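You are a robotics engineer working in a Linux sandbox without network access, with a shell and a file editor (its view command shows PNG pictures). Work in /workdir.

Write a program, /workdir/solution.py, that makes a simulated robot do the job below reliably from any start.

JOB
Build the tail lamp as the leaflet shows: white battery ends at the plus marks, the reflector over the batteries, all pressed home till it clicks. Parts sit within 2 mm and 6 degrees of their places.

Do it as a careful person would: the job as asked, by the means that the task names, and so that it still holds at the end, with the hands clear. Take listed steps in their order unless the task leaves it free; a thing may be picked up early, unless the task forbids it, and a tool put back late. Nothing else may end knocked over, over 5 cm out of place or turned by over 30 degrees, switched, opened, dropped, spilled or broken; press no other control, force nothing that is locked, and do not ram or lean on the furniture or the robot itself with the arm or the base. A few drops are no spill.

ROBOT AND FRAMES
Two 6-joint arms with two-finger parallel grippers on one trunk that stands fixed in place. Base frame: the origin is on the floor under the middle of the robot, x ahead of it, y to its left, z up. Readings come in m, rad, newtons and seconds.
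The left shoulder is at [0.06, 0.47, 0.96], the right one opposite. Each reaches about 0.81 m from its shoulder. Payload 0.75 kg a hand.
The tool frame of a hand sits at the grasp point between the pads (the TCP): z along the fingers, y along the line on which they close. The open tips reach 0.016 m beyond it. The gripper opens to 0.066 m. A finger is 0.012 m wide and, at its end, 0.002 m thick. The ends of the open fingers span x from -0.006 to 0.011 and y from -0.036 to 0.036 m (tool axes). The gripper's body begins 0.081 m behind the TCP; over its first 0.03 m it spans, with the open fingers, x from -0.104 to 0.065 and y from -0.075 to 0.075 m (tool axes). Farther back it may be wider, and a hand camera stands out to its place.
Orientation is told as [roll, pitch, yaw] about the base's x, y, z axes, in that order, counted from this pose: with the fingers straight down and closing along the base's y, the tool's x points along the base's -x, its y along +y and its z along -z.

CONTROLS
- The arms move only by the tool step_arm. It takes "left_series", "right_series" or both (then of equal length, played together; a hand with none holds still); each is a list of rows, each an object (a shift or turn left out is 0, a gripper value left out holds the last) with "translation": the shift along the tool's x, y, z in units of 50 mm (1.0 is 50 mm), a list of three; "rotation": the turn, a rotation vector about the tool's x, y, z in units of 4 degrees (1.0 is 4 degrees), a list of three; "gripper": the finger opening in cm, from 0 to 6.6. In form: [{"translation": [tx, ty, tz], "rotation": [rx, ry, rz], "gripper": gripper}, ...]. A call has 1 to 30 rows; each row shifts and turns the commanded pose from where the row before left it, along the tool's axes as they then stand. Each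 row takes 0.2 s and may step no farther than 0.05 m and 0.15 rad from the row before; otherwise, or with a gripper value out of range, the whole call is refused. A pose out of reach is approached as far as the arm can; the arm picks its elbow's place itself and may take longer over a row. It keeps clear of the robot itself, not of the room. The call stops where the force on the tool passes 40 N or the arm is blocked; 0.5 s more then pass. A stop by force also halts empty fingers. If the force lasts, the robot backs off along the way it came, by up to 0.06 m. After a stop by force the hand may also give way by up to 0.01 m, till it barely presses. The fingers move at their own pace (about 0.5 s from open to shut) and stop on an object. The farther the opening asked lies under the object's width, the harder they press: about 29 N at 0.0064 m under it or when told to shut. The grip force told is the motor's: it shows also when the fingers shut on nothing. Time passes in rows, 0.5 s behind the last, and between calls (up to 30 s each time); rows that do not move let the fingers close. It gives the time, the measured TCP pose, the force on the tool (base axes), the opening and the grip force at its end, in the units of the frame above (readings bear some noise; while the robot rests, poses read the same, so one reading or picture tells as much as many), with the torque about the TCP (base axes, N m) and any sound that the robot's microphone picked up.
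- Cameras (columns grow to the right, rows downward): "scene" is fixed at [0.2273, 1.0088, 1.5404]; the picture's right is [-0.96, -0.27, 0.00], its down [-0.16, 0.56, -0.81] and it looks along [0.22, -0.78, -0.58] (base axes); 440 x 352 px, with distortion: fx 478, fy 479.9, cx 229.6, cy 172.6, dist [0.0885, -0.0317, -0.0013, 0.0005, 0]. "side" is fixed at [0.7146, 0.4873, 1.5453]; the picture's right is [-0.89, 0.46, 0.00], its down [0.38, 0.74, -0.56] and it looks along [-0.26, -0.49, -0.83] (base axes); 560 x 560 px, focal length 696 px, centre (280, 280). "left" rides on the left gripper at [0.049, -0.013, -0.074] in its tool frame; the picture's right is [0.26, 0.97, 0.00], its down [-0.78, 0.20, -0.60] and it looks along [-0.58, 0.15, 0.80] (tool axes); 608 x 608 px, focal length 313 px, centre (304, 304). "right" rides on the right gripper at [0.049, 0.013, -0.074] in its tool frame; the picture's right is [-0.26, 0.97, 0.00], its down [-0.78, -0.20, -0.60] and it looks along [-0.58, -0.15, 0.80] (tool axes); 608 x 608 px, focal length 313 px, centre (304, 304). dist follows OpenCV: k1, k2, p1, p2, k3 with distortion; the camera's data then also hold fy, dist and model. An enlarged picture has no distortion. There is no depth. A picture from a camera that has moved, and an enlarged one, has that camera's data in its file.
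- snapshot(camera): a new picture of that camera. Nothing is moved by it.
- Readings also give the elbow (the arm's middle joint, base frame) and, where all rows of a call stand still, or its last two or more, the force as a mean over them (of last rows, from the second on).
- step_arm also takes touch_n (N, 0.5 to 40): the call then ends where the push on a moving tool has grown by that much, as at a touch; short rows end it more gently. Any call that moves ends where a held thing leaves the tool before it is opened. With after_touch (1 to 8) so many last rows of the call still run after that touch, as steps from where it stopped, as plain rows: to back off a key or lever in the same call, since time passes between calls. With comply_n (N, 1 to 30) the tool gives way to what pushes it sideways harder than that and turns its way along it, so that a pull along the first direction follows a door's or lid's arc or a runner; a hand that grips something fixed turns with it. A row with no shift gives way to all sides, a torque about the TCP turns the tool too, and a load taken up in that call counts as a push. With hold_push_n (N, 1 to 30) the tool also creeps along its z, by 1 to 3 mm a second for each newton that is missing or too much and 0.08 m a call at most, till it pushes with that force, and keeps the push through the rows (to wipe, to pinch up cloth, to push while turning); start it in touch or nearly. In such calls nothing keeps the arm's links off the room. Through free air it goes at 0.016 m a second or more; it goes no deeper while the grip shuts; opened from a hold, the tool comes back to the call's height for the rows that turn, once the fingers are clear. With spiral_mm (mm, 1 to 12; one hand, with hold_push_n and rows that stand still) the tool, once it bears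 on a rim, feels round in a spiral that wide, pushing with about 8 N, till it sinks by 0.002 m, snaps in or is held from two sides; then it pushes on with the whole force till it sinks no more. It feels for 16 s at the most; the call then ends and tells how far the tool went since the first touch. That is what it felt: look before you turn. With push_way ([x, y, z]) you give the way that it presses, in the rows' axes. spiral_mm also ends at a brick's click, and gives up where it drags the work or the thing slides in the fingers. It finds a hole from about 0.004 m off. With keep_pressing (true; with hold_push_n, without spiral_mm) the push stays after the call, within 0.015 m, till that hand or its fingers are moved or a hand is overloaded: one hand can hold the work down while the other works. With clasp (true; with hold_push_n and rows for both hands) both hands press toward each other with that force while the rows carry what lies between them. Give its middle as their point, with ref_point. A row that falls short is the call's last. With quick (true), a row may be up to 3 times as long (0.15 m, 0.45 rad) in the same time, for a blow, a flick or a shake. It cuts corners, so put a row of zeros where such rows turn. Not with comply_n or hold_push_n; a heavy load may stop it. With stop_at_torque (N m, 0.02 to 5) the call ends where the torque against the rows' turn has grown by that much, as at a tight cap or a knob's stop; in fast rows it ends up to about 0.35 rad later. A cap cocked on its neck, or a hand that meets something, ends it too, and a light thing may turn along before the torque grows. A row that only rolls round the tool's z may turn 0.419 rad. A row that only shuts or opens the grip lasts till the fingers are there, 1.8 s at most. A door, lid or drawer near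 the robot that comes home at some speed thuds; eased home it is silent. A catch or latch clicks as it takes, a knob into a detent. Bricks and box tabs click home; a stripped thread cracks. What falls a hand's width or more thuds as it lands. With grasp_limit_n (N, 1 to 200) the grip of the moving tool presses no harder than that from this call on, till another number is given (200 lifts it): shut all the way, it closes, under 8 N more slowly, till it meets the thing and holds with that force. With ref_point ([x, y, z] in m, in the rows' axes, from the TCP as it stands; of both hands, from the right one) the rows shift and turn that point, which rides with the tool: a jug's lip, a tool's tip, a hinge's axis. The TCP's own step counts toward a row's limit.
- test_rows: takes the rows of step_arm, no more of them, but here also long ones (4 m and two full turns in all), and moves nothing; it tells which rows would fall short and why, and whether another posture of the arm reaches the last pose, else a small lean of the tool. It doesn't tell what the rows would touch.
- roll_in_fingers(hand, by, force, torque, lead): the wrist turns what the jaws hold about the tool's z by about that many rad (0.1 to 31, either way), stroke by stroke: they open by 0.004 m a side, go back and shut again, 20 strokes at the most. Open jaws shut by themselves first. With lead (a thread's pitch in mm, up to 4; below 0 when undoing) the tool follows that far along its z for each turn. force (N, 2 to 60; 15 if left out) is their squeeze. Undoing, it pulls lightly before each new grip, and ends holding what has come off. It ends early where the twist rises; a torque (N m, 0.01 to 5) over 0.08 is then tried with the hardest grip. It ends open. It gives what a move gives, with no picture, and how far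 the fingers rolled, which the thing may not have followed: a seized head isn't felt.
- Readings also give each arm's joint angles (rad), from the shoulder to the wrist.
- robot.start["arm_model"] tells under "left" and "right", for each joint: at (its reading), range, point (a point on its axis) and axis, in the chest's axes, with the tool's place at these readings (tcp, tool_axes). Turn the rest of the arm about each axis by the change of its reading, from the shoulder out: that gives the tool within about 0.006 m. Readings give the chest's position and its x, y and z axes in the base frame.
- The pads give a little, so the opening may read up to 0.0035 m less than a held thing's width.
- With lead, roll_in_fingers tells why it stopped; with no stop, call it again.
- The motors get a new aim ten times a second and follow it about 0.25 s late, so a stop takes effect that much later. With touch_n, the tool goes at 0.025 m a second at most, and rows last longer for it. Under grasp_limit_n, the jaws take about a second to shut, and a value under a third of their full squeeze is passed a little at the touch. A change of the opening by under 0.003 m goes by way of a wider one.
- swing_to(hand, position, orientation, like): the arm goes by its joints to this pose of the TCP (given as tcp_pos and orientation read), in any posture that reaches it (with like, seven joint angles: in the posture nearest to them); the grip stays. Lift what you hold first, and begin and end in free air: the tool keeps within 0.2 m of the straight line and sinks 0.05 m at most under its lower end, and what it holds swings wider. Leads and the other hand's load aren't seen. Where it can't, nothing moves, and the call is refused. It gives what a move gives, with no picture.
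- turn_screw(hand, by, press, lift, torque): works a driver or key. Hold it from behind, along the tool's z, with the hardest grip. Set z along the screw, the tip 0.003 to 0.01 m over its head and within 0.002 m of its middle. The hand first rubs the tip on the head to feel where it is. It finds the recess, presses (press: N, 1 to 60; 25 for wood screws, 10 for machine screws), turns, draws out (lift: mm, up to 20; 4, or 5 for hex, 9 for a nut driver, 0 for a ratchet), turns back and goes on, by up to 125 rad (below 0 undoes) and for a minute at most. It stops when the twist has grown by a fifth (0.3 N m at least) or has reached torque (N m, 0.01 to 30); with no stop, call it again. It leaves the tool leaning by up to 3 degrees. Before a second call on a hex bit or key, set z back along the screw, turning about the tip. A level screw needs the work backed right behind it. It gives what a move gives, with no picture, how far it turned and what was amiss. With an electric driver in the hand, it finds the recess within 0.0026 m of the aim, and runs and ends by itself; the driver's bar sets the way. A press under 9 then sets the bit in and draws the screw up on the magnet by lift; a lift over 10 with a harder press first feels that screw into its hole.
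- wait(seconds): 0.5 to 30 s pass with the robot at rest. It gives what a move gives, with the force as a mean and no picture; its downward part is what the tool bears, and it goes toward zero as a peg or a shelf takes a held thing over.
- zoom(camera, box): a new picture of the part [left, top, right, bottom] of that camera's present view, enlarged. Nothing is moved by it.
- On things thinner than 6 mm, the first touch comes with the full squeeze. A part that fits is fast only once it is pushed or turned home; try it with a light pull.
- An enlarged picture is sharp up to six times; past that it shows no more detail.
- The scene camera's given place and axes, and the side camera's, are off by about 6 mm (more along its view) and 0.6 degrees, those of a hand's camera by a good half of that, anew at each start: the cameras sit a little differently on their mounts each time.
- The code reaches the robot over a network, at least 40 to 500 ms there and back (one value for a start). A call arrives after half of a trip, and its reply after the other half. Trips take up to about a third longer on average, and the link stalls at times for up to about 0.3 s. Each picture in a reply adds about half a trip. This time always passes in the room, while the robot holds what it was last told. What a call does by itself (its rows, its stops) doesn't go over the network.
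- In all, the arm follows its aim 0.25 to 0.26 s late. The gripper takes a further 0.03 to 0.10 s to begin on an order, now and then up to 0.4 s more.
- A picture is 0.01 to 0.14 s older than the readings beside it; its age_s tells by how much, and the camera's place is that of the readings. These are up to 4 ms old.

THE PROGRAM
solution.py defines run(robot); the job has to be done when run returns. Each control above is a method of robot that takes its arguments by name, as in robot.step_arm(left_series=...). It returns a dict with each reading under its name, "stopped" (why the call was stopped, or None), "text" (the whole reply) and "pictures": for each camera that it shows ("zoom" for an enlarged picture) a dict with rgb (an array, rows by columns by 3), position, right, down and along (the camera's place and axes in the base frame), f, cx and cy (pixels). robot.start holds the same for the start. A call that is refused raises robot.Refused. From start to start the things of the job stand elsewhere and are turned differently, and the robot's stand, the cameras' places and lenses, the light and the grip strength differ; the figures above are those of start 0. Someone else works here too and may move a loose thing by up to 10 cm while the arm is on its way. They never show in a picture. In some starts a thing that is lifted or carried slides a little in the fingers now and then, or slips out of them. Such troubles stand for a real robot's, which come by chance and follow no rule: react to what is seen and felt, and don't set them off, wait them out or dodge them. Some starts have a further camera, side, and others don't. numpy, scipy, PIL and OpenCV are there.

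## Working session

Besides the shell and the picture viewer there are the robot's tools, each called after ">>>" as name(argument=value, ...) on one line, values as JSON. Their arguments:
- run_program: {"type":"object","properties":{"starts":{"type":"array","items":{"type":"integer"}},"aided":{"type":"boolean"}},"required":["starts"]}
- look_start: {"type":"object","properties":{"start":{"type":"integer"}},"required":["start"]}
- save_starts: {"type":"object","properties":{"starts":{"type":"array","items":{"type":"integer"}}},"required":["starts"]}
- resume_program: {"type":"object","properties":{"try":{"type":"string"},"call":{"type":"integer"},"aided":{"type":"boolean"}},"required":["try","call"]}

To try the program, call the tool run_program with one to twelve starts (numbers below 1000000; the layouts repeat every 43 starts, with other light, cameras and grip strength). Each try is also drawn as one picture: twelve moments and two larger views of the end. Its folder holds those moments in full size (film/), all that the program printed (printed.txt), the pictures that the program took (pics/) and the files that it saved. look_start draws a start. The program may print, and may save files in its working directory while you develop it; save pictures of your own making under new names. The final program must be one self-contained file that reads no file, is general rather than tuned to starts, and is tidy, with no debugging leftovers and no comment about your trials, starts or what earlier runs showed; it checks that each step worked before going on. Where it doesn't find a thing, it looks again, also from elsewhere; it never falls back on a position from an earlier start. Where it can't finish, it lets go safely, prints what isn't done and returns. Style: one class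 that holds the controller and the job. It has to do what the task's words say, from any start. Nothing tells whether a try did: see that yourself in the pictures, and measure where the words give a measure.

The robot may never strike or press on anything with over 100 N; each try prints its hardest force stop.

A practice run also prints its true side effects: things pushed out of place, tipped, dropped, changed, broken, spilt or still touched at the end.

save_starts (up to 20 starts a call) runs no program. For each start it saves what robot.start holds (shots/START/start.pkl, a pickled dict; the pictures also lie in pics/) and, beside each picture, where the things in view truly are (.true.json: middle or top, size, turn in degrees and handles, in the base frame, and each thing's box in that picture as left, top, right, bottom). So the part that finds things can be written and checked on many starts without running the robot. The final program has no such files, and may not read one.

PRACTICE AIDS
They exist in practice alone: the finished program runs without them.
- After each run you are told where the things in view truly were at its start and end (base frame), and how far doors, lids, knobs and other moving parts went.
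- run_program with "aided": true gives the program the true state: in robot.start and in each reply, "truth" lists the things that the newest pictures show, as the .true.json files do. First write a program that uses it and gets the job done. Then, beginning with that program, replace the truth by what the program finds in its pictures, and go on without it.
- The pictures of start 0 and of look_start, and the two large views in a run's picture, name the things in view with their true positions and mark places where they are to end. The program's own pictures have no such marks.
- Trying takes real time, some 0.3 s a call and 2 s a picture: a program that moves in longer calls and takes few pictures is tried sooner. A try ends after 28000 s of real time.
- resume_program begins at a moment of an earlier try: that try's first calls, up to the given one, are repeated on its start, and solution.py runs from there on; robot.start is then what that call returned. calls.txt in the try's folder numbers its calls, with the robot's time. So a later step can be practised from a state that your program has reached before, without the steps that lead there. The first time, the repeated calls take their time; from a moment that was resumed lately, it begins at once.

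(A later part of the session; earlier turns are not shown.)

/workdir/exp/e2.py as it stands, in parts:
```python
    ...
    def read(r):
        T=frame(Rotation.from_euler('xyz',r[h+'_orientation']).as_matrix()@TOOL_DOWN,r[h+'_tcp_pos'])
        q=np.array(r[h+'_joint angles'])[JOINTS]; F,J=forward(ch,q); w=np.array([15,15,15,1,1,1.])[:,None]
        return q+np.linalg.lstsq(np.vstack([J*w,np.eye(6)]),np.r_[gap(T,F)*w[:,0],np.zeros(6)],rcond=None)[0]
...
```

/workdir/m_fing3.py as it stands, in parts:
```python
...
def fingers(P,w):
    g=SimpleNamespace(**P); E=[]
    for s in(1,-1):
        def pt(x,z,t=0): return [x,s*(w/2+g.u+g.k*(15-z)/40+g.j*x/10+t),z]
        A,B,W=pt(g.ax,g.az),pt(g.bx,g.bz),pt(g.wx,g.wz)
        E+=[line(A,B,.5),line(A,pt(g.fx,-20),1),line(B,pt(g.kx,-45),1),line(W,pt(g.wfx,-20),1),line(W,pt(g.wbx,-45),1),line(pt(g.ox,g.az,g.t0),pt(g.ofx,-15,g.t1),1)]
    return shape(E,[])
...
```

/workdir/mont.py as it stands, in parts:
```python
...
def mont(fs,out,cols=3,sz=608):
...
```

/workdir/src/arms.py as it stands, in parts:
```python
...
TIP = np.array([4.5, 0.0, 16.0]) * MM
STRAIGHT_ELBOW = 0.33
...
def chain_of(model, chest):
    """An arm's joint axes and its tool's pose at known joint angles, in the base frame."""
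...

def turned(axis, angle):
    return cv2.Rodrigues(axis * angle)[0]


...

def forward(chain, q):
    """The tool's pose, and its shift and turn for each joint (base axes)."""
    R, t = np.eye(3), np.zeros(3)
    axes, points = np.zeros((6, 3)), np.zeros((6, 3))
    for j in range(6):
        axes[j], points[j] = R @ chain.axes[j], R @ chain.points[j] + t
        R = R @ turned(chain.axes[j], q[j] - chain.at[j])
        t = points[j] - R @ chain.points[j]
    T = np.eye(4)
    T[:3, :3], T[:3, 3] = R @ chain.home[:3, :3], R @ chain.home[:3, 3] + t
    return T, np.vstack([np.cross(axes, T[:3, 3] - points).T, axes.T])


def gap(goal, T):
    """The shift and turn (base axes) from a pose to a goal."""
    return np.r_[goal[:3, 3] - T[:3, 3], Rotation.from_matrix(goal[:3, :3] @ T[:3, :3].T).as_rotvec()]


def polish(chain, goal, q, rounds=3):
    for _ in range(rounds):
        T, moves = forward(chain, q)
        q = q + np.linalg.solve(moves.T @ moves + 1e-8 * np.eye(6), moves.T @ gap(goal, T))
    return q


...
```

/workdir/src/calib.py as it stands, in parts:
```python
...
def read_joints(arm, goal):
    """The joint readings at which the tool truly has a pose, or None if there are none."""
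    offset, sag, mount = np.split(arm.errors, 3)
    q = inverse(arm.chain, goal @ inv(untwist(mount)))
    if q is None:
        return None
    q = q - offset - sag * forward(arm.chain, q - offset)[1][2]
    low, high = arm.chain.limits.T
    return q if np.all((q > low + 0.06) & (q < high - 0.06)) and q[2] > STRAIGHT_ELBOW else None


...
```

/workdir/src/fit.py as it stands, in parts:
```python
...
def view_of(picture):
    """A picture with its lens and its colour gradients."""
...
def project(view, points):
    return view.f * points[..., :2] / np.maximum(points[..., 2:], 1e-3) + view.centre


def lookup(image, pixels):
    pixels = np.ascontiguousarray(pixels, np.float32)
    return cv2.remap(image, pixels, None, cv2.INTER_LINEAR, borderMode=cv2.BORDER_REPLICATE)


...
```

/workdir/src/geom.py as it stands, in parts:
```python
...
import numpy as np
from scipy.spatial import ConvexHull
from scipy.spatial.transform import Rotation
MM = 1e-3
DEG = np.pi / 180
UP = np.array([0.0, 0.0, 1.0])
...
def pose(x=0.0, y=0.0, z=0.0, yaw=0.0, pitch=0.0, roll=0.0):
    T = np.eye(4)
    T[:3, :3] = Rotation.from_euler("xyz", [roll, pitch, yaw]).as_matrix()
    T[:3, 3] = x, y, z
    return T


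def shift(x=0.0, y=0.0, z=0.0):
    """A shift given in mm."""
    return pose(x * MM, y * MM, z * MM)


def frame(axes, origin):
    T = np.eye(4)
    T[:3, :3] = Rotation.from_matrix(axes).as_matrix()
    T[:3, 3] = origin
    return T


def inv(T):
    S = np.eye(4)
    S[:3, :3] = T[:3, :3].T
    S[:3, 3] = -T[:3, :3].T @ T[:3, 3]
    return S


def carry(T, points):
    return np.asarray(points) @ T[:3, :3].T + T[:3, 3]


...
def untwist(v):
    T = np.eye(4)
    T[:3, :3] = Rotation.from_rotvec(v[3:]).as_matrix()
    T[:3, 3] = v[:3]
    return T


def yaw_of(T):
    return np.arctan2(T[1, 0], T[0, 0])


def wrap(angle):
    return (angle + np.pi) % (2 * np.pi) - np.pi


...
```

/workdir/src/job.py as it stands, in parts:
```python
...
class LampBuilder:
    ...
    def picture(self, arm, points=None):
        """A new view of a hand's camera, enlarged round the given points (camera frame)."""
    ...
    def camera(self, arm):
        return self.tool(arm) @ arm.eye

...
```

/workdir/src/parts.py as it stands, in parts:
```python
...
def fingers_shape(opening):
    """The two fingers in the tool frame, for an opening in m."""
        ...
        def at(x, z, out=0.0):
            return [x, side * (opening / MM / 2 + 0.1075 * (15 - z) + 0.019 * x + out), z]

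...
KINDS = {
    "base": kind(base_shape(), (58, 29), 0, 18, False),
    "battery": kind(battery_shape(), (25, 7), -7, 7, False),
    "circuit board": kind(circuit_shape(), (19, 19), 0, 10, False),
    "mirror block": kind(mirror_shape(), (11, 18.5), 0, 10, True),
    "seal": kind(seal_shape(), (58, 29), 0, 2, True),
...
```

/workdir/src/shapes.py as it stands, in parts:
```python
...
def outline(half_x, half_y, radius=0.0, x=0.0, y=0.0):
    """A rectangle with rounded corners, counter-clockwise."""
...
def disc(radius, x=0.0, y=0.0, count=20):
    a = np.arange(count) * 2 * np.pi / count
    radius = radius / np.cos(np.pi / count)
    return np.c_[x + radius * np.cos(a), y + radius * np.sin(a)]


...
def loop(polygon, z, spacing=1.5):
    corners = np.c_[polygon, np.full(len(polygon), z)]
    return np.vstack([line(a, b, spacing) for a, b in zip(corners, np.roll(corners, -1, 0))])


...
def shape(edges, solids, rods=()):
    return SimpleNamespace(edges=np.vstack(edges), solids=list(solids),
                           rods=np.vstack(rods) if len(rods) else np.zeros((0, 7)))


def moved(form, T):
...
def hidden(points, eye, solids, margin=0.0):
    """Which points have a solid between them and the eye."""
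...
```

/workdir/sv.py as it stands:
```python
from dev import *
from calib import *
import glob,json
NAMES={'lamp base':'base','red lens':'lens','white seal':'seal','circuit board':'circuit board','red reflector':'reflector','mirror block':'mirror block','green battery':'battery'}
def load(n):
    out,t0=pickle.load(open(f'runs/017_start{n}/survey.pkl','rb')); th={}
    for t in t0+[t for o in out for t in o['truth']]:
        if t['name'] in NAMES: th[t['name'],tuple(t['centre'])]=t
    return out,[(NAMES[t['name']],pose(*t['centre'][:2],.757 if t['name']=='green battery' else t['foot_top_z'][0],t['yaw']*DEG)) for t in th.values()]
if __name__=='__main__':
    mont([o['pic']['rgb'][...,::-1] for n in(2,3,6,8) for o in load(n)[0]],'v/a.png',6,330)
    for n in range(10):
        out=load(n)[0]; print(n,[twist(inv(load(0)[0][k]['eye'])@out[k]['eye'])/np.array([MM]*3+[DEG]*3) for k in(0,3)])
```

View /workdir/v/a.png

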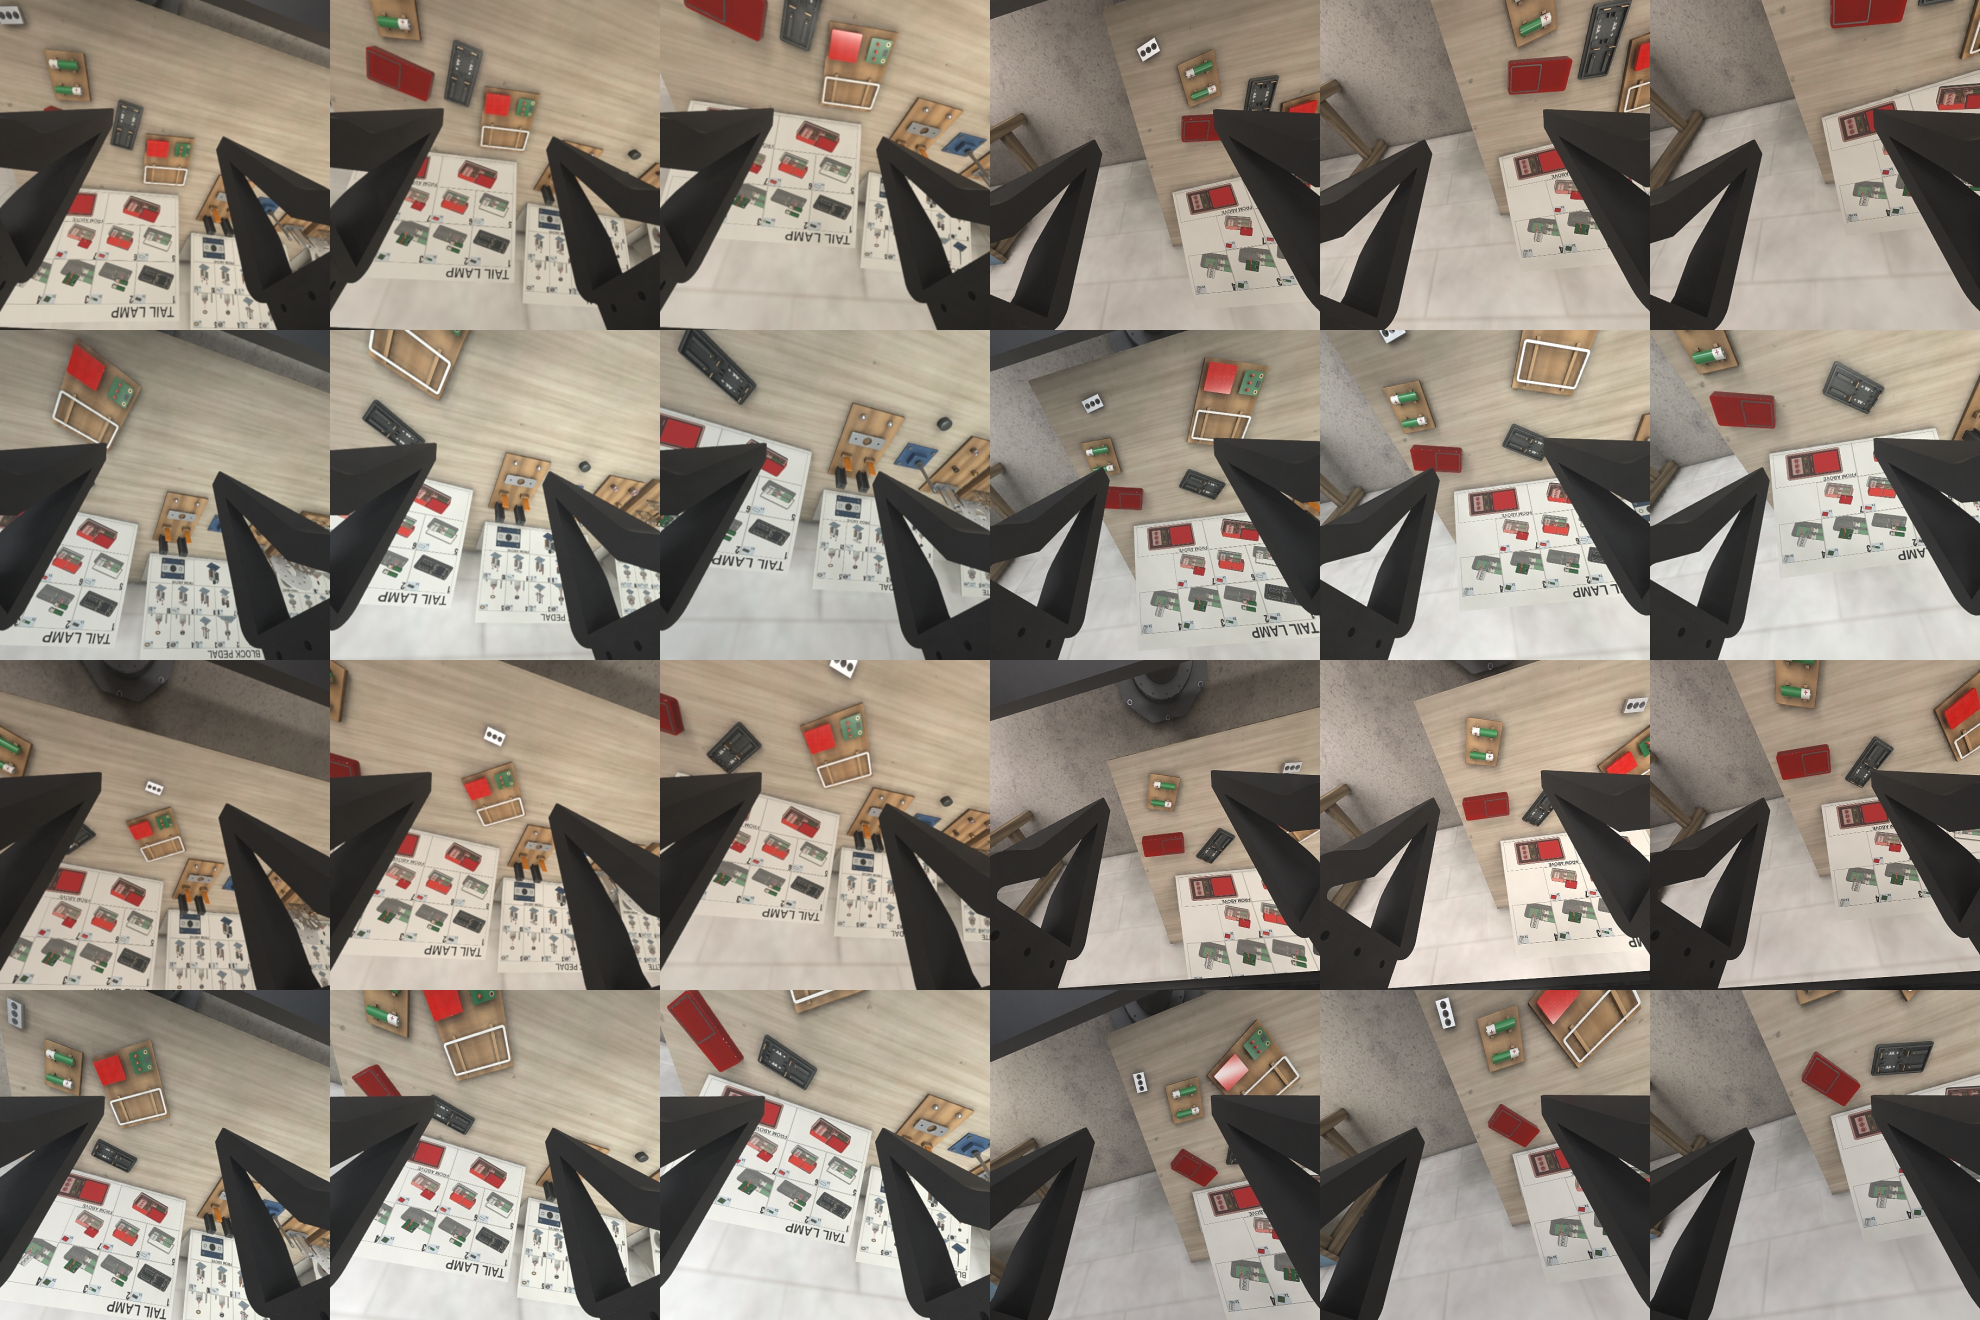

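```bash
cd /workdir && cat > src/find.py <<'E'
from parts import *

# ---------------------------------------------------------------- finding parts by their colours

CELL = 1.5 * MM
TINTS = {"ground": (0, 0, 0), "black": (-1.0, -0.15, -0.15), "red": (-0.5, 1.1, -0.2), "bright red": (-0.1, 1.0, -0.35),
         "green": (-0.25, -0.75, 0.05), "white": (0.45, -0.2, -0.3), "silver": (0.2, -0.15, -0.25)}
PAINT = {
    "base": (8, [(outline(58, 29, 5), "black")]),
    "battery": (3, [(outline(17, 7, x=-8), "green"), (outline(8, 7, x=17), "white")]),
    "circuit board": (2, [(outline(19, 19), "green")]),
    "mirror block": (10, [(outline(11, 18.5), "silver")] + [(disc(5, 0, y), "black") for y in (-11.5, 0, 11.5)]),
    "seal": (2, [(outline(58, 29, 5), "white"), (outline(54.3, 25.3, 2), "ground")]),
    "lens": (12, [(outline(58, 29, 5), "red")]),
    "reflector": (5, [(outline(26, 22), "bright red")]),
}


def tints_of(rgb):
    """Brightness, redness and yellowness, which exposure and colour cast only shift."""
    red, green, blue = np.moveaxis(np.log(rgb.astype(np.float32) + 12), -1, 0)
    return np.dstack([0.6 * (red + green + blue) / 3, red - green, green - blue])


def stencil(name, yaw):
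    """A part's tints from above, less their mean, and the window in which they count."""
    half, fine = KINDS[name].half, 4
    radius = int((np.linalg.norm(half) + 9) * MM / CELL)

    def fill(canvas, polygon, value):
        points = carry(pose(yaw=yaw), np.c_[polygon, np.zeros(len(polygon))])[:, :2] * MM / CELL + radius
        cv2.fillPoly(canvas, [np.rint((points + 0.5) * fine - 0.5).astype(np.int32)], value)

    size = 2 * radius + 1
    tints, window = np.zeros((size * fine, size * fine, 3), np.float32), np.zeros((size * fine, size * fine), np.float32)
    fill(window, outline(*half + 7, 6), 1)
    for polygon, tint in PAINT[name][1]:
        fill(tints, polygon, tuple(np.multiply(TINTS[tint], [0.6, 1, 1])))
    if name == "seal":
        fill(window, outline(*half - 10), 0)
    tints, window = (cv2.resize(a, (size, size), interpolation=cv2.INTER_AREA) for a in (tints, window))
    tints = cv2.GaussianBlur(tints, (0, 0), 0.8)
    window /= window.sum()
    tints -= (tints * window[..., None]).sum((0, 1))
    return tints * window[..., None] / np.sqrt((tints ** 2 * window[..., None]).sum()), window


def clear_of(view, covers):
    """Which pixels the given solids (camera frame) leave free."""
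    grid = np.stack(np.meshgrid(*[np.arange(2, n, 4) for n in view.size]), -1)
    rays = np.c_[(grid.reshape(-1, 2) - view.centre) / view.f, np.ones(grid.size // 2)]
    free = ~hidden(rays, np.zeros(3), covers, 1.5 * MM)
    return cv2.resize(free.reshape(grid.shape[:2]).astype(np.float32), tuple(view.size.tolist()))


def likely_places(view, camera, clear, name, height, low, high, count):
    """The poses at which a part, lying at a height within a rectangle, looks most like the picture."""
    part_kind = KINDS[name]
    xs, ys = (np.arange(a - 0.07, b + 0.07, CELL) for a, b in zip(low, high))
    grid = np.stack(np.meshgrid(xs, ys, [height + PAINT[name][0] * MM]), -1)[:, :, 0]
    pixels = project(view, carry(inv(camera), grid))
    shrink = max(CELL * view.f / (camera[2, 3] - height) / 3, 0.3)
    tints = lookup(cv2.GaussianBlur(tints_of(view.rgb), (0, 0), shrink), pixels)
    shown = (lookup(clear, pixels) > 0.5) & (pixels >= 0).all(2) & (pixels < view.size).all(2)
    if not shown.any():
        return []
    tints = (tints - np.median(tints[shown], axis=0)) * shown[..., None]
    shown, power = shown.astype(np.float32), (tints ** 2).sum(2)
    best, best_yaw = np.zeros(shown.shape, np.float32), np.zeros(shown.shape, np.float32)
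    span = 360 if name == "battery" else 90 if name == "circuit board" else 180
    for yaw in np.arange(0, span, 6 if part_kind.half.max() > 30 else 15) * DEG:
        pattern, window = stencil(name, yaw)
        match = sum(cv2.filter2D(tints[..., k], -1, pattern[..., k]) for k in range(3))
        spread = cv2.filter2D(power, -1, window) - (cv2.filter2D(tints, -1, window) ** 2).sum(2)
        score = match / np.sqrt(np.maximum(spread, 0) + 0.002) * (cv2.filter2D(shown, -1, window) > 0.75)
        best_yaw[score > best] = yaw
        best = np.maximum(best, score)
    best *= ((grid[..., :2] >= low) & (grid[..., :2] <= high)).all(2)
    places = []
    for _ in range(count):
        row, column = np.unravel_index(best.argmax(), best.shape)
        places.append((float(best[row, column]), pose(xs[column], ys[row], height, best_yaw[row, column])))
        best[np.hypot(grid[..., 0] - xs[column], grid[..., 1] - ys[row]) < (part_kind.half.min() + 15) * MM] = 0
    return places
E
cat > t4.py <<'E'
from sv import *
from find import *
import time
H={'base':0,'battery':17,'circuit board':18,'mirror block':0,'seal':18,'lens':0,'reflector':18}
res={k:([],[]) for k in H}; t0=time.time()
for n in range(10):
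    out,th=load(n); best={}
    for o in out:
        v=view_of(o['pic']); cl=clear_of(v,moved(fingers_shape(o['width']),inv(o['eye'])).solids)
        for name,h in H.items():
            for sc,T in likely_places(v,o['cam'],cl,name,.74+h*MM,(.12,-.36),(.72,.40),3):
                d=[(np.linalg.norm(T[:2,3]-P[:2,3]),i) for i,(m,P) in enumerate(th) if m==name]; d,i=min(d)
                ok=d<(.025 if name=='battery' else .045)
                if ok: best.setdefault(i,[]).append(round(sc,2))
                res[name][int(not ok)].append(sc)
    print(n,{th[i][0][:4]+str(i):sorted(best.get(i,[]))[::-1][:2] for i in range(len(th))},flush=True)
for k,(a,b) in res.items(): print(k,'true',np.percentile(a,[10,30,50,90]),'false',np.percentile(b,[50,90,97,100]))
print((time.time()-t0)/60)
E
python3 t4.py
```

```text
0 {'base0': [0.85, 0.84], 'mirr1': [0.61, 0.6], 'seal2': [0.76, 0.75], 'batt3': [0.89, 0.87], 'batt4': [0.88, 0.87], 'circ5': [0.62, 0.5], 'lens6': [0.83, 0.82], 'refl7': [0.92, 0.55]}
1 {'base0': [0.8, 0.67], 'mirr1': [0.64, 0.6], 'seal2': [0.69, 0.63], 'batt3': [0.88], 'batt4': [0.9, 0.89], 'circ5': [0.73, 0.7], 'lens6': [0.83, 0.83], 'refl7': [0.95, 0.94]}
Still running in the background as job /tmp/bash_jobs.1000/f820d3076bd2 (pid 2943).
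```

```bash
kill -- -$(cat /tmp/bash_jobs.1000/f820d3076bd2/pid); cd /workdir && python3 - <<'E'
s=open('src/find.py').read()
a=s.index('def stencil'); b=s.index('def clear_of'); c=s.index('def likely_places')
s=s[:a]+'''def stencil(name, yaw, cell):
    """A part's tints from above, less their mean, and the window in which they count."""
    half, fine = KINDS[name].half, 4
    radius = int((np.linalg.norm(half) + 9) * MM / cell)

    def fill(canvas, polygon, value):
        points = carry(pose(yaw=yaw), np.c_[polygon, np.zeros(len(polygon))])[:, :2] * MM / cell + radius
        cv2.fillPoly(canvas, [np.rint((points + 0.5) * fine - 0.5).astype(np.int32)], value)

    size = 2 * radius + 1
    tints, window = np.zeros((size * fine, size * fine, 3), np.float32), np.zeros((size * fine, size * fine), np.float32)
    fill(window, outline(*half + 7, 6), 1)
    for polygon, tint in PAINT[name][1]:
        fill(tints, polygon, tuple(np.multiply(TINTS[tint], [0.6, 1, 1])))
    if name == "seal":
        fill(window, outline(*half - 10), 0)
    tints, window = (cv2.resize(a, (size, size), interpolation=cv2.INTER_AREA) for a in (tints, window))
    tints = cv2.GaussianBlur(tints, (0, 0), 0.6).transpose(2, 0, 1)
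    window /= window.sum()
    tints -= (tints * window).sum((1, 2), keepdims=True)
    return np.vstack([tints * window / np.sqrt((tints ** 2 * window).sum()), window[None]])


'''+s[b:c]+'''def likely_places(view, camera, clear, name, height, low, high, count):
    """The poses at which a part, lying at a height within a rectangle, looks most like the picture."""
    half = KINDS[name].half
    cell = (4 if name in ("base", "lens") else 3 if name in ("reflector", "circuit board") else 2) * MM
    rim = half.max() * MM
    xs, ys = (a - rim + cell * np.arange(fft.next_fast_len(int((b - a + 2 * rim) / cell) + 12, True))
              for a, b in zip(low, high))
    grid = np.stack(np.meshgrid(xs, ys, [height + PAINT[name][0] * MM]), -1)[:, :, 0]
    pixels = project(view, carry(inv(camera), grid))
    blur = max(cell * view.f / (camera[2, 3] - height) / 3.5, 0.3)
    tints = lookup(cv2.GaussianBlur(tints_of(view.rgb), (0, 0), blur), pixels).transpose(2, 0, 1)
    shown = (lookup(clear, pixels) > 0.5) & (pixels >= 0).all(2) & (pixels < view.size).all(2)
    if not shown.any():
        return []
    tints = (tints - np.median(tints[:, shown], axis=1)[:, None, None]) * shown
    layers = fft.rfft2(np.vstack([tints, [(tints ** 2).sum(0), shown]]).astype(np.float32))
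    best, best_yaw = np.zeros(shown.shape), np.zeros(shown.shape)
    span = 360 if name == "battery" else 90 if name == "circuit board" else 180
    for yaw in np.arange(0, span, 5 if name == "seal" else 15) * DEG:
        pattern = stencil(name, yaw, cell)
        spectra = fft.rfft2(pattern, shown.shape).conj()
        sums = fft.irfft2(np.vstack([layers * spectra[3], [(layers[:3] * spectra[:3]).sum(0)]]), shown.shape)
        spread = np.maximum(sums[3] - (sums[:3] ** 2).sum(0), 0)
        score = np.roll(sums[5] / np.sqrt(spread + 0.002) * (sums[4] > 0.75), pattern.shape[1] // 2, (0, 1))
        best_yaw[score > best] = yaw
        best = np.maximum(best, score)
    best *= ((grid[..., :2] >= low) & (grid[..., :2] <= high)).all(2)
    places = []
    for _ in range(count):
        row, column = np.unravel_index(best.argmax(), best.shape)
        places.append((best[row, column], pose(xs[column], ys[row], height, best_yaw[row, column])))
        best[np.hypot(grid[..., 0] - xs[column], grid[..., 1] - ys[row]) < (half.min() + 15) * MM] = 0
    return places
'''
s=s.replace('CELL = 1.5 * MM\n','')
open('src/find.py','w').write(s)
s=open('src/geom.py').read().replace('from scipy.spatial import ConvexHull','from scipy import fft\nfrom scipy.spatial import ConvexHull'); open('src/geom.py','w').write(s)
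E
sed -i 's/round(sc,2)/round(float(sc),2)/' t4.py; timeout 500 python3 t4.py
```

```text
0 {'base0': [0.82, 0.79], 'mirr1': [0.59, 0.57], 'seal2': [0.65, 0.63], 'batt3': [0.88, 0.87], 'batt4': [0.89, 0.86], 'circ5': [0.65, 0.51], 'lens6': [0.77, 0.76], 'refl7': [0.92, 0.55]}
1 {'base0': [0.83, 0.68], 'mirr1': [0.6, 0.59], 'seal2': [0.67, 0.62], 'batt3': [0.87], 'batt4': [0.87, 0.64], 'circ5': [0.74, 0.69], 'lens6': [0.86, 0.86], 'refl7': [0.95, 0.94]}
2 {'base0': [0.75, 0.73], 'mirr1': [0.58, 0.57], 'seal2': [0.68, 0.65], 'batt3': [0.89, 0.84], 'batt4': [0.9, 0.89], 'circ5': [0.7, 0.68], 'lens6': [0.85, 0.81], 'refl7': [0.92, 0.9]}
3 {'base0': [0.77, 0.74], 'mirr1': [0.51, 0.45], 'seal2': [0.66, 0.55], 'batt3': [0.84, 0.82], 'batt4': [0.86, 0.83], 'circ5': [0.66, 0.58], 'lens6': [0.78, 0.64], 'refl7': [0.9, 0.82]}
4 {'base0': [0.77, 0.69], 'mirr1': [0.54, 0.5], 'seal2': [0.68, 0.62], 'batt3': [0.89, 0.88], 'batt4': [0.89, 0.89], 'circ5': [0.71, 0.62], 'lens6': [0.76, 0.72], 'refl7': [0.93, 0.8]}
5 {'base0': [0.85, 0.83], 'mirr1': [0.61, 0.59], 'seal2': [0.76, 0.74], 'batt3': [0.93, 0.92], 'batt4': [], 'circ5': [0.63, 0.51], 'lens6': [0.79, 0.79], 'refl7': [0.92, 0.86]}
6 {'base0': [0.71, 0.65], 'mirr1': [0.66, 0.51], 'seal2': [0.75, 0.68], 'batt3': [0.88, 0.87], 'batt4': [0.88, 0.88], 'circ5': [0.73, 0.72], 'lens6': [0.72, 0.66], 'refl7': [0.94, 0.91]}
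7 {'base0': [0.85, 0.83], 'mirr1': [0.52, 0.43], 'seal2': [0.75, 0.7], 'batt3': [0.9, 0.85], 'batt4': [0.92, 0.91], 'circ5': [0.73, 0.67], 'lens6': [0.88, 0.88], 'refl7': [0.91, 0.91]}
8 {'base0': [0.84, 0.81], 'mirr1': [0.57, 0.54], 'seal2': [0.78, 0.78], 'batt3': [0.9, 0.88], 'batt4': [0.91, 0.88], 'circ5': [0.75, 0.58], 'lens6': [0.74, 0.73], 'refl7': [0.92, 0.72]}
9 {'base0': [0.84, 0.83], 'mirr1': [0.54, 0.52], 'seal2': [0.75, 0.71], 'batt3': [0.9], 'batt4': [0.92, 0.92], 'circ5': [0.71, 0.7], 'lens6': [0.83, 0.83], 'refl7': [0.94, 0.93]}
base true [0.34 0.61 0.72 0.83] false [0.48 0.59 0.63 0.67]
battery true [0.64 0.84 0.87 0.91] false [0.54 0.73 0.91 0.93]
circuit board true [0.46 0.56 0.64 0.73] false [0.4  0.47 0.48 0.5 ]
mirror block true [0.44 0.51 0.54 0.59] false [0.42 0.46 0.48 0.51]
seal true [0.33 0.36 0.5  0.74] false [0.18 0.37 0.39 0.39]
lens true [0.37 0.46 0.64 0.83] false [0.42 0.6  0.66 0.7 ]
reflector true [0.6  0.81 0.9  0.93] false [0.61 0.74 0.79 0.83]
2.9402629852294924
```

```bash
cd /workdir && cat > t5.py <<'E'
from sv import *
from find import *
H={'base':0,'battery':17,'circuit board':18,'mirror block':0,'seal':18,'lens':0,'reflector':18}
rows=[]
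for name in('mirror block','circuit board','base','lens'):
  ims=[];acc=[]
  for n in range(10):
    out,th=load(n); c=[]
    P=[P for m,P in th if m==name][0]
    for o in out:
        v=view_of(o['pic']); cl=clear_of(v,moved(fingers_shape(o['width']),inv(o['eye'])).solids)
        for sc,T in likely_places(v,o['cam'],cl,name,.74+H[name]*MM,P[:2,3]-.04,P[:2,3]+.04,1): c.append((sc,T,v,o))
    sc,T,v,o=max(c,key=lambda a:a[0]); r=KINDS[name].half.max()+12
    k=min(range(4 if name=='circuit board' else 2),key=lambda k:abs(wrap(yaw_of(T)+k*np.pi/(2 if name=='circuit board' else 1)-yaw_of(P)))); T=T@pose(yaw=k*np.pi/(2 if name=='circuit board' else 1))
    g=np.stack(np.meshgrid(np.linspace(-r,r,150)*MM,np.linspace(-r,r,150)*MM,[PAINT[name][0]*MM]),-1)[:,:,0]
    im=lookup(v.rgb,project(v,carry(inv(o['cam'])@T,g))); ims.append(im[...,::-1]); t=tints_of(im); acc.append(t-np.median(t[:8].reshape(-1,3),0))
  a=np.mean(acc,0); ims.append(np.clip(128+a*[200,120,200],0,255).astype('uint8')); print(name,a[75,75]/[.6,1,1],a[75,55]/[.6,1,1],a[50,58]/[.6,1,1])
  rows+=ims
mont(rows,'v/a.png',11,150)
E
python3 t5.py
```

```text
mirror block [-0.64 -0.05 -0.1 ] [ 0.4  -0.08 -0.11] [ 0.41 -0.08 -0.12]
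circuit board [-0.23 -0.41  0.04] [-0.23 -0.53  0.02] [-0.17 -0.56  0.05]
base [-0.59 -0.07 -0.06] [-0.58 -0.09 -0.08] [-0.76 -0.08 -0.09]
lens [-0.69  0.51 -0.07] [-0.86  0.9  -0.05] [-0.73  0.6  -0.06]
```

View /workdir/v/a.png

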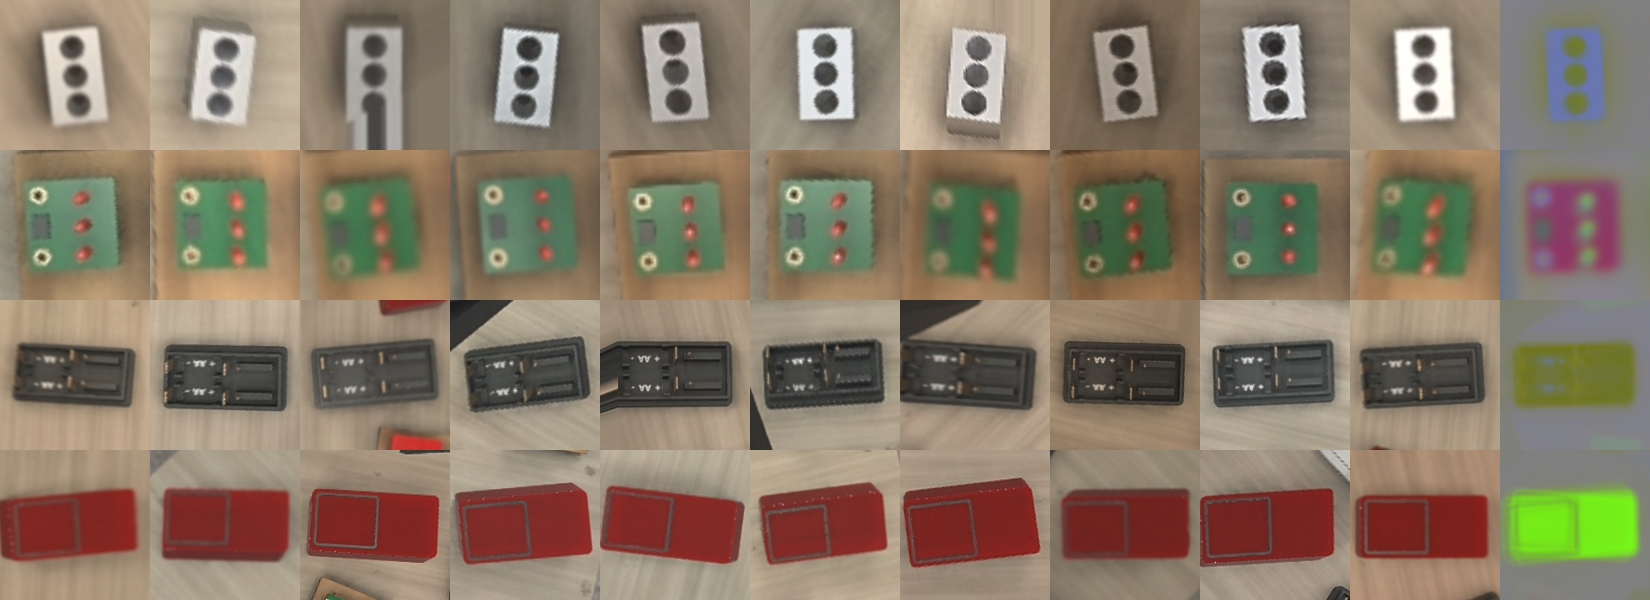

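```bash
cd /workdir && python3 - <<'E'
s=open('src/arms.py').read()
a=s.index('def turned'); b=s.index('def forward')
s=s[:a]+'''def dot(a, b):
    return (a * b).sum(-1)


def spun(vector, axis, angle):
    along, angle = axis * dot(axis, vector)[..., None], np.asarray(angle)[..., None]
    return along + (vector - along) * np.cos(angle) + np.cross(axis, vector) * np.sin(angle)


def angle_about(axis, a, b):
    return np.arctan2(dot(axis, np.cross(a, b)), dot(a, b) - dot(axis, a) * dot(axis, b))


'''+s[b:]
s=s.replace("turned(chain.axes[j], q[j] - chain.at[j])","cv2.Rodrigues(chain.axes[j] * (q[j] - chain.at[j]))[0]")
a=s.index('def polish')
s=s[:a]+'''def wrist_of(chain, goal):
    return goal[..., :3, :3] @ chain.wrist + goal[..., :3, 3] - chain.shoulder


def inverse(chain, goal):
    """Joint angles with the elbow up for one pose of the tool or many. The elbow is straight where it falls short."""
    axes, points, (a, b) = chain.axes, chain.points, chain.lengths
    upper, fore, wrist = points[2] - points[1], points[4] - points[2], wrist_of(chain, goal)

    def bent(joint, before, after, cosine):
        bend = angle_about(axes[joint], before, after)
        return np.sign(bend) * np.arccos(np.clip(cosine, -1, 1)) - bend

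    swing = angle_about(axes[0], upper + fore, wrist)
    elbow = bent(2, upper, fore, (dot(wrist, wrist) - a * a - b * b) / (2 * a * b))
    lift = angle_about(axes[1], upper + spun(fore, axes[2], elbow), spun(wrist, axes[0], -swing))
    side, pointing = (spun(spun(goal[..., :3, :3] @ (axis @ chain.home[:3, :3]), axes[0], -swing), axes[1], -lift - elbow)
                      for axis in axes[4:])
    pitch = bent(4, axes[3], axes[5], dot(axes[3], pointing))
    turn = angle_about(axes[3], spun(axes[5], axes[4], pitch), pointing)
    roll = angle_about(axes[5], axes[4], spun(spun(side, axes[3], -turn), axes[4], -pitch))
    return wrap(chain.at + np.stack([swing, lift, elbow, turn, pitch, roll], -1))


def pinch(x=0.0, y=0.0, z=0.0, yaw=0.0, lean=0.0, heel=0.0):
    """The tool's pose with its fingertips at a point (mm) and the camera on the side that yaw gives.

    A positive lean lowers the camera and moves it outward; a heel lowers one of the fingers."""
    return shift(x, y, z) @ pose(yaw=yaw) @ pose(roll=heel) @ pose(pitch=lean) @ pose(roll=np.pi) @ pose(*-TIP)
'''
open('src/arms.py','w').write(s)
s=open('src/calib.py').read()
s=s.replace('from parts import *','from find import *')
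s=s.replace('''    q = inverse(arm.chain, goal @ inv(untwist(mount)))
    if q is None:
        return None
''','''    goal = goal @ inv(untwist(mount))
    q = inverse(arm.chain, goal)
    T, moves = forward(arm.chain, q)
    q = q + np.linalg.solve(moves.T @ moves + 1e-5 * np.eye(6), moves.T @ gap(goal, T))
''')
s=s.replace("and q[2] > STRAIGHT_ELBOW else None","and q[2] > STRAIGHT_ELBOW and reached else None").replace("    q = q - offset - sag","    reached = np.linalg.norm(gap(goal, T)[:3]) < 2 * MM\n    q = q - offset - sag")
open('src/calib.py','w').write(s)
s=open('src/find.py').read()
a=s.index('TINTS ='); b=s.index('def tints_of')
s=s[:a]+'''TINTS = {"ground": (0, 0, 0), "black": (-0.7, -0.08, -0.1), "red": (-0.8, 0.9, -0.05), "bright red": (-0.1, 1.0, -0.35),
         "green": (-0.25, -0.7, 0.05), "white": (0.45, -0.2, -0.3), "silver": (0.4, -0.08, -0.11), "pink": (0, 0.3, -0.2)}
PAINT = {
    "base": (8, [(outline(58, 29, 5), "black")]),
    "battery": (3, [(outline(17, 7, x=-8), "green"), (outline(8, 7, x=17), "white")]),
    "circuit board": (3, [(outline(19, 19), "green")] + [(disc(3, 6, y), "pink") for y in (-11.5, 0, 11.5)]
                      + [(disc(3.4, -13, y), "ground") for y in (-13, 13)]),
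    "mirror block": (10, [(outline(11, 18.5), "silver")] + [(disc(4.6, 0, y), "black") for y in (-11.5, 0, 11.5)]),
    "seal": (2, [(outline(58, 29, 5), "white"), (outline(54.3, 25.3, 2), "ground")]),
    "lens": (12, [(outline(58, 29, 5), "red")]),
    "reflector": (5, [(outline(26, 22), "bright red")]),
}


'''+s[b:]
s=s.replace('''(4 if name in ("base", "lens") else 3 if name in ("reflector", "circuit board") else 2) * MM''','''(4 if name in ("base", "lens") else 3 if name == "reflector" else 2) * MM''')
s=s.replace('''360 if name == "battery" else 90 if name == "circuit board" else 180''','''360 if name in ("battery", "circuit board") else 180''')
open('src/find.py','w').write(s)
E
cat > src/plan.py <<'E'
from calib import *

# ---------------------------------------------------------------- grasps, steps and the choice among them

def grasp(x, z, yaw, lean, width, heel=0, cost=0.0, fits=True):
    """A way to hold a part: the fingertips' place in its frame (mm), their angles (degrees) and the width held."""
    z += 3 * abs(np.sin(lean * DEG))
    cost += 0.5 * (lean / (30 if lean > 0 else 20)) ** 2 + 0.3 * (x / 30) ** 2 + 0.1 * abs(heel)
    return SimpleNamespace(tool=pinch(x, 0, z, yaw * DEG, lean * DEG, heel * DEG), point=shift(x, 0, z),
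                           width=width * MM, cost=cost, fits=fits)


def plain_grasps(z, widths, leans):
    return [grasp(0, z, yaw + end, lean, width) for yaw, width in widths for end in (0, 180) for lean in leans]


def grasps_of(name):
    leans = (-16, -8, 0, 8, 16, 24)
    ends = [(0, 1), (180, -1)]
    if name == "base":
        return ([grasp(way * x, 1.5, yaw, lean, 58) for yaw, way in ends for x in (0, 15, 30) for lean in (*leans, 32, 40)]
                + [grasp(52.75, 6, yaw, lean, 2.5, cost=0.8, fits=False) for yaw in (90, -90) for lean in (16, 24, 32, 40)])
    if name == "lens":
        upright = [(x, lean, x + 1.4 * lean >= 30 and lean < 40) for x in (0, 15, 30) for lean in (*leans, 32, 40)]
        return ([grasp(way * x, 14, yaw, lean, 58, cost=-0.3 * fits, fits=fits) for yaw, way in ends for x, lean, fits in upright]
                + [grasp(way * x, 11, yaw, lean, 58, heel, fits=False) for yaw, way in ends
                   for x, lean in ((0, 16), (15, 32), (35, 40)) for heel in (-13, 13)])
    return {"battery": plain_grasps(-2.5, [(0, 14)], (*leans, 32)),
            "circuit board": plain_grasps(-1, [(0, 38), (90, 38)], leans),
            "mirror block": plain_grasps(3.5, [(0, 37), (90, 22)], (*leans, 32, 40)),
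            "seal": plain_grasps(-1.3, [(0, 58)], leans),
            "reflector": plain_grasps(3.3, [(0, 44), (90, 52)], leans)}[name]


def step(name, seat, entry, play, care, dip=0.0, clicks=True):
    """A step of the leaflet: the part's seat in the base, the height over it at which the part is guided, and its play
    (mm); what an awkward posture costs; and how far one corner leads (below 0 for a part that goes into a recess)."""
    return SimpleNamespace(name=name, seat=shift(*seat), entry=entry, play=play, care=care, dip=dip, clicks=clicks)


STEPS = [
    step("battery", (-23, 13, 13.5), 11.5, 0.6, 0.7),
    step("battery", (-23, -13, 13.5), 11.5, 0.6, 0.7),
    step("circuit board", (29, 0, 12), 5, 0.5, 1.0),
    step("mirror block", (35, 0, 13.6), 8.5, 0.6, 0.7),
    step("seal", (0, 0, 5), 6.3, 0.6, 1.5, dip=2.6),
    step("lens", (0, 0, 7.3), 4, 0.6, 1.5, dip=2.4),
    step("reflector", (-26, 0, 31.3), 2, 0.5, 1.5, dip=-1.7),
]
GRASPS = {name: grasps_of(name) for name in KINDS}
MOVE_COSTS = {"base": 1.0, "lens": 0.8, "mirror block": 0.8, "reflector": 2.0, "circuit board": 6.0, "battery": 6.0, "seal": 6.0}


def strain(arm, tools, care=0.0):
    """How awkward poses of the tool are for an arm; endless where it can't take them. Care asks for a bent elbow."""
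    cost = np.full(len(tools), np.inf)
    near = np.linalg.norm(wrist_of(arm.chain, tools), axis=1) < arm.chain.lengths.sum() - 5 * MM
    offset, sag, _ = np.split(arm.errors, 3)
    q = inverse(arm.chain, tools[near]) - offset - sag * [0, -0.55, -0.3, 0, 0, 0]
    low, high = arm.chain.limits.T
    room = np.minimum(q - low, high - q).min(1)
    straight = 12 * care * np.maximum(1.05 - q[:, 2], 0) ** 2 + 10 * np.maximum(0.75 - q[:, 2], 0) ** 2
    able = (room > 0.22) & (q[:, 2] > (0.58 if care else STRAIGHT_ELBOW + 0.1))
    cost[near] = np.where(able, straight + 0.3 * q[:, 3] ** 2 + 0.01 * q[:, 5] ** 2, np.inf)
    return cost


def clearance(points, obstacles):
    """How far points are, across the table, from the nearest of some rectangles (pose, half sizes in mm)."""
    least = np.full(points.shape[:-1], np.inf)
    for T, half in obstacles:
        beyond = np.abs(carry(inv(T), points)[..., :2]) - half * MM
        least = np.minimum(least, np.linalg.norm(np.maximum(beyond, 0), axis=-1) + np.minimum(beyond.max(-1), 0))
    return least


def free_places(name, ground, obstacles, height):
    """Poses at which a part can lie on the known ground (a convex polygon) with room for the fingers."""
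    half, bounds = KINDS[name].half, ConvexHull(ground).equations
    xs, ys = (np.arange(a, b, 15 * MM) for a, b in zip(ground.min(0), ground.max(0)))
    x, y, yaw = (a.ravel() for a in np.meshgrid(xs, ys, np.arange(0, 360, 20 if half.max() > 30 else 45) * DEG))
    places = np.tile(pose(z=height - KINDS[name].foot * MM), (len(x), 1, 1))
    places[:, :3, :3] = Rotation.from_rotvec(np.outer(yaw, UP)).as_matrix()
    places[:, 0, 3], places[:, 1, 3] = x, y

    def rim(points):
        return (places[:, None, :3, :3] @ points[..., None])[..., 0] + places[:, None, :3, 3]

    feet = rim(np.c_[outline(*half * 0.7), np.zeros(4)] * MM)
    places = places[(feet[..., :2] @ bounds[:, :2].T + bounds[:, 2] < 0).all((1, 2))]
    room = np.vstack([loop(outline(*half + (6 if half.max() > 30 else 14, 14), 10), 0, 15)[:, :3], np.zeros(3)])
    return places[clearance(rim(room), obstacles).min(1) > 4 * MM]


def holding_costs(arms, grasps, places, care=0.0):
    """For each arm and grasp (rows), the cost of holding a part at each place."""
    return np.array([strain(arm, places @ g.tool, care) + g.cost / 2 for arm in arms for g in grasps])
E
cat > t6.py <<'E'
from sv import *
from plan import *
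s=pickle.load(open('shots/16/start.pkl','rb')); chest=frame(np.array(s["chest axes"]).T, s["chest position"])
rng=np.random.default_rng(0)
for n in('left','right'):
    ch=chain_of(s['arm_model'][n],chest); arm=SimpleNamespace(chain=ch,errors=np.zeros(18)); e=[]
    for k in range(200):
        q=np.array([.8,.6,1.2,0,1.3,0])+rng.uniform(-1,1,6)*[.5,.3,.7,.6,.5,2.8]; T=forward(ch,q)[0]; e.append([np.abs(inverse(ch,T)-q).max(),np.abs(read_joints(arm,T)-q).max()])
    print(np.max(e,0)*1e3, forward(ch,np.array([.8,.9,.7,0,1.3,0]))[1][2])
E
python3 t6.py
```

```text
[3.04 0.03] [-0.   -0.62 -0.35  0.   -0.05  0.  ]
[0.99 0.01] [ 0.   -0.62 -0.35  0.   -0.05  0.  ]
```

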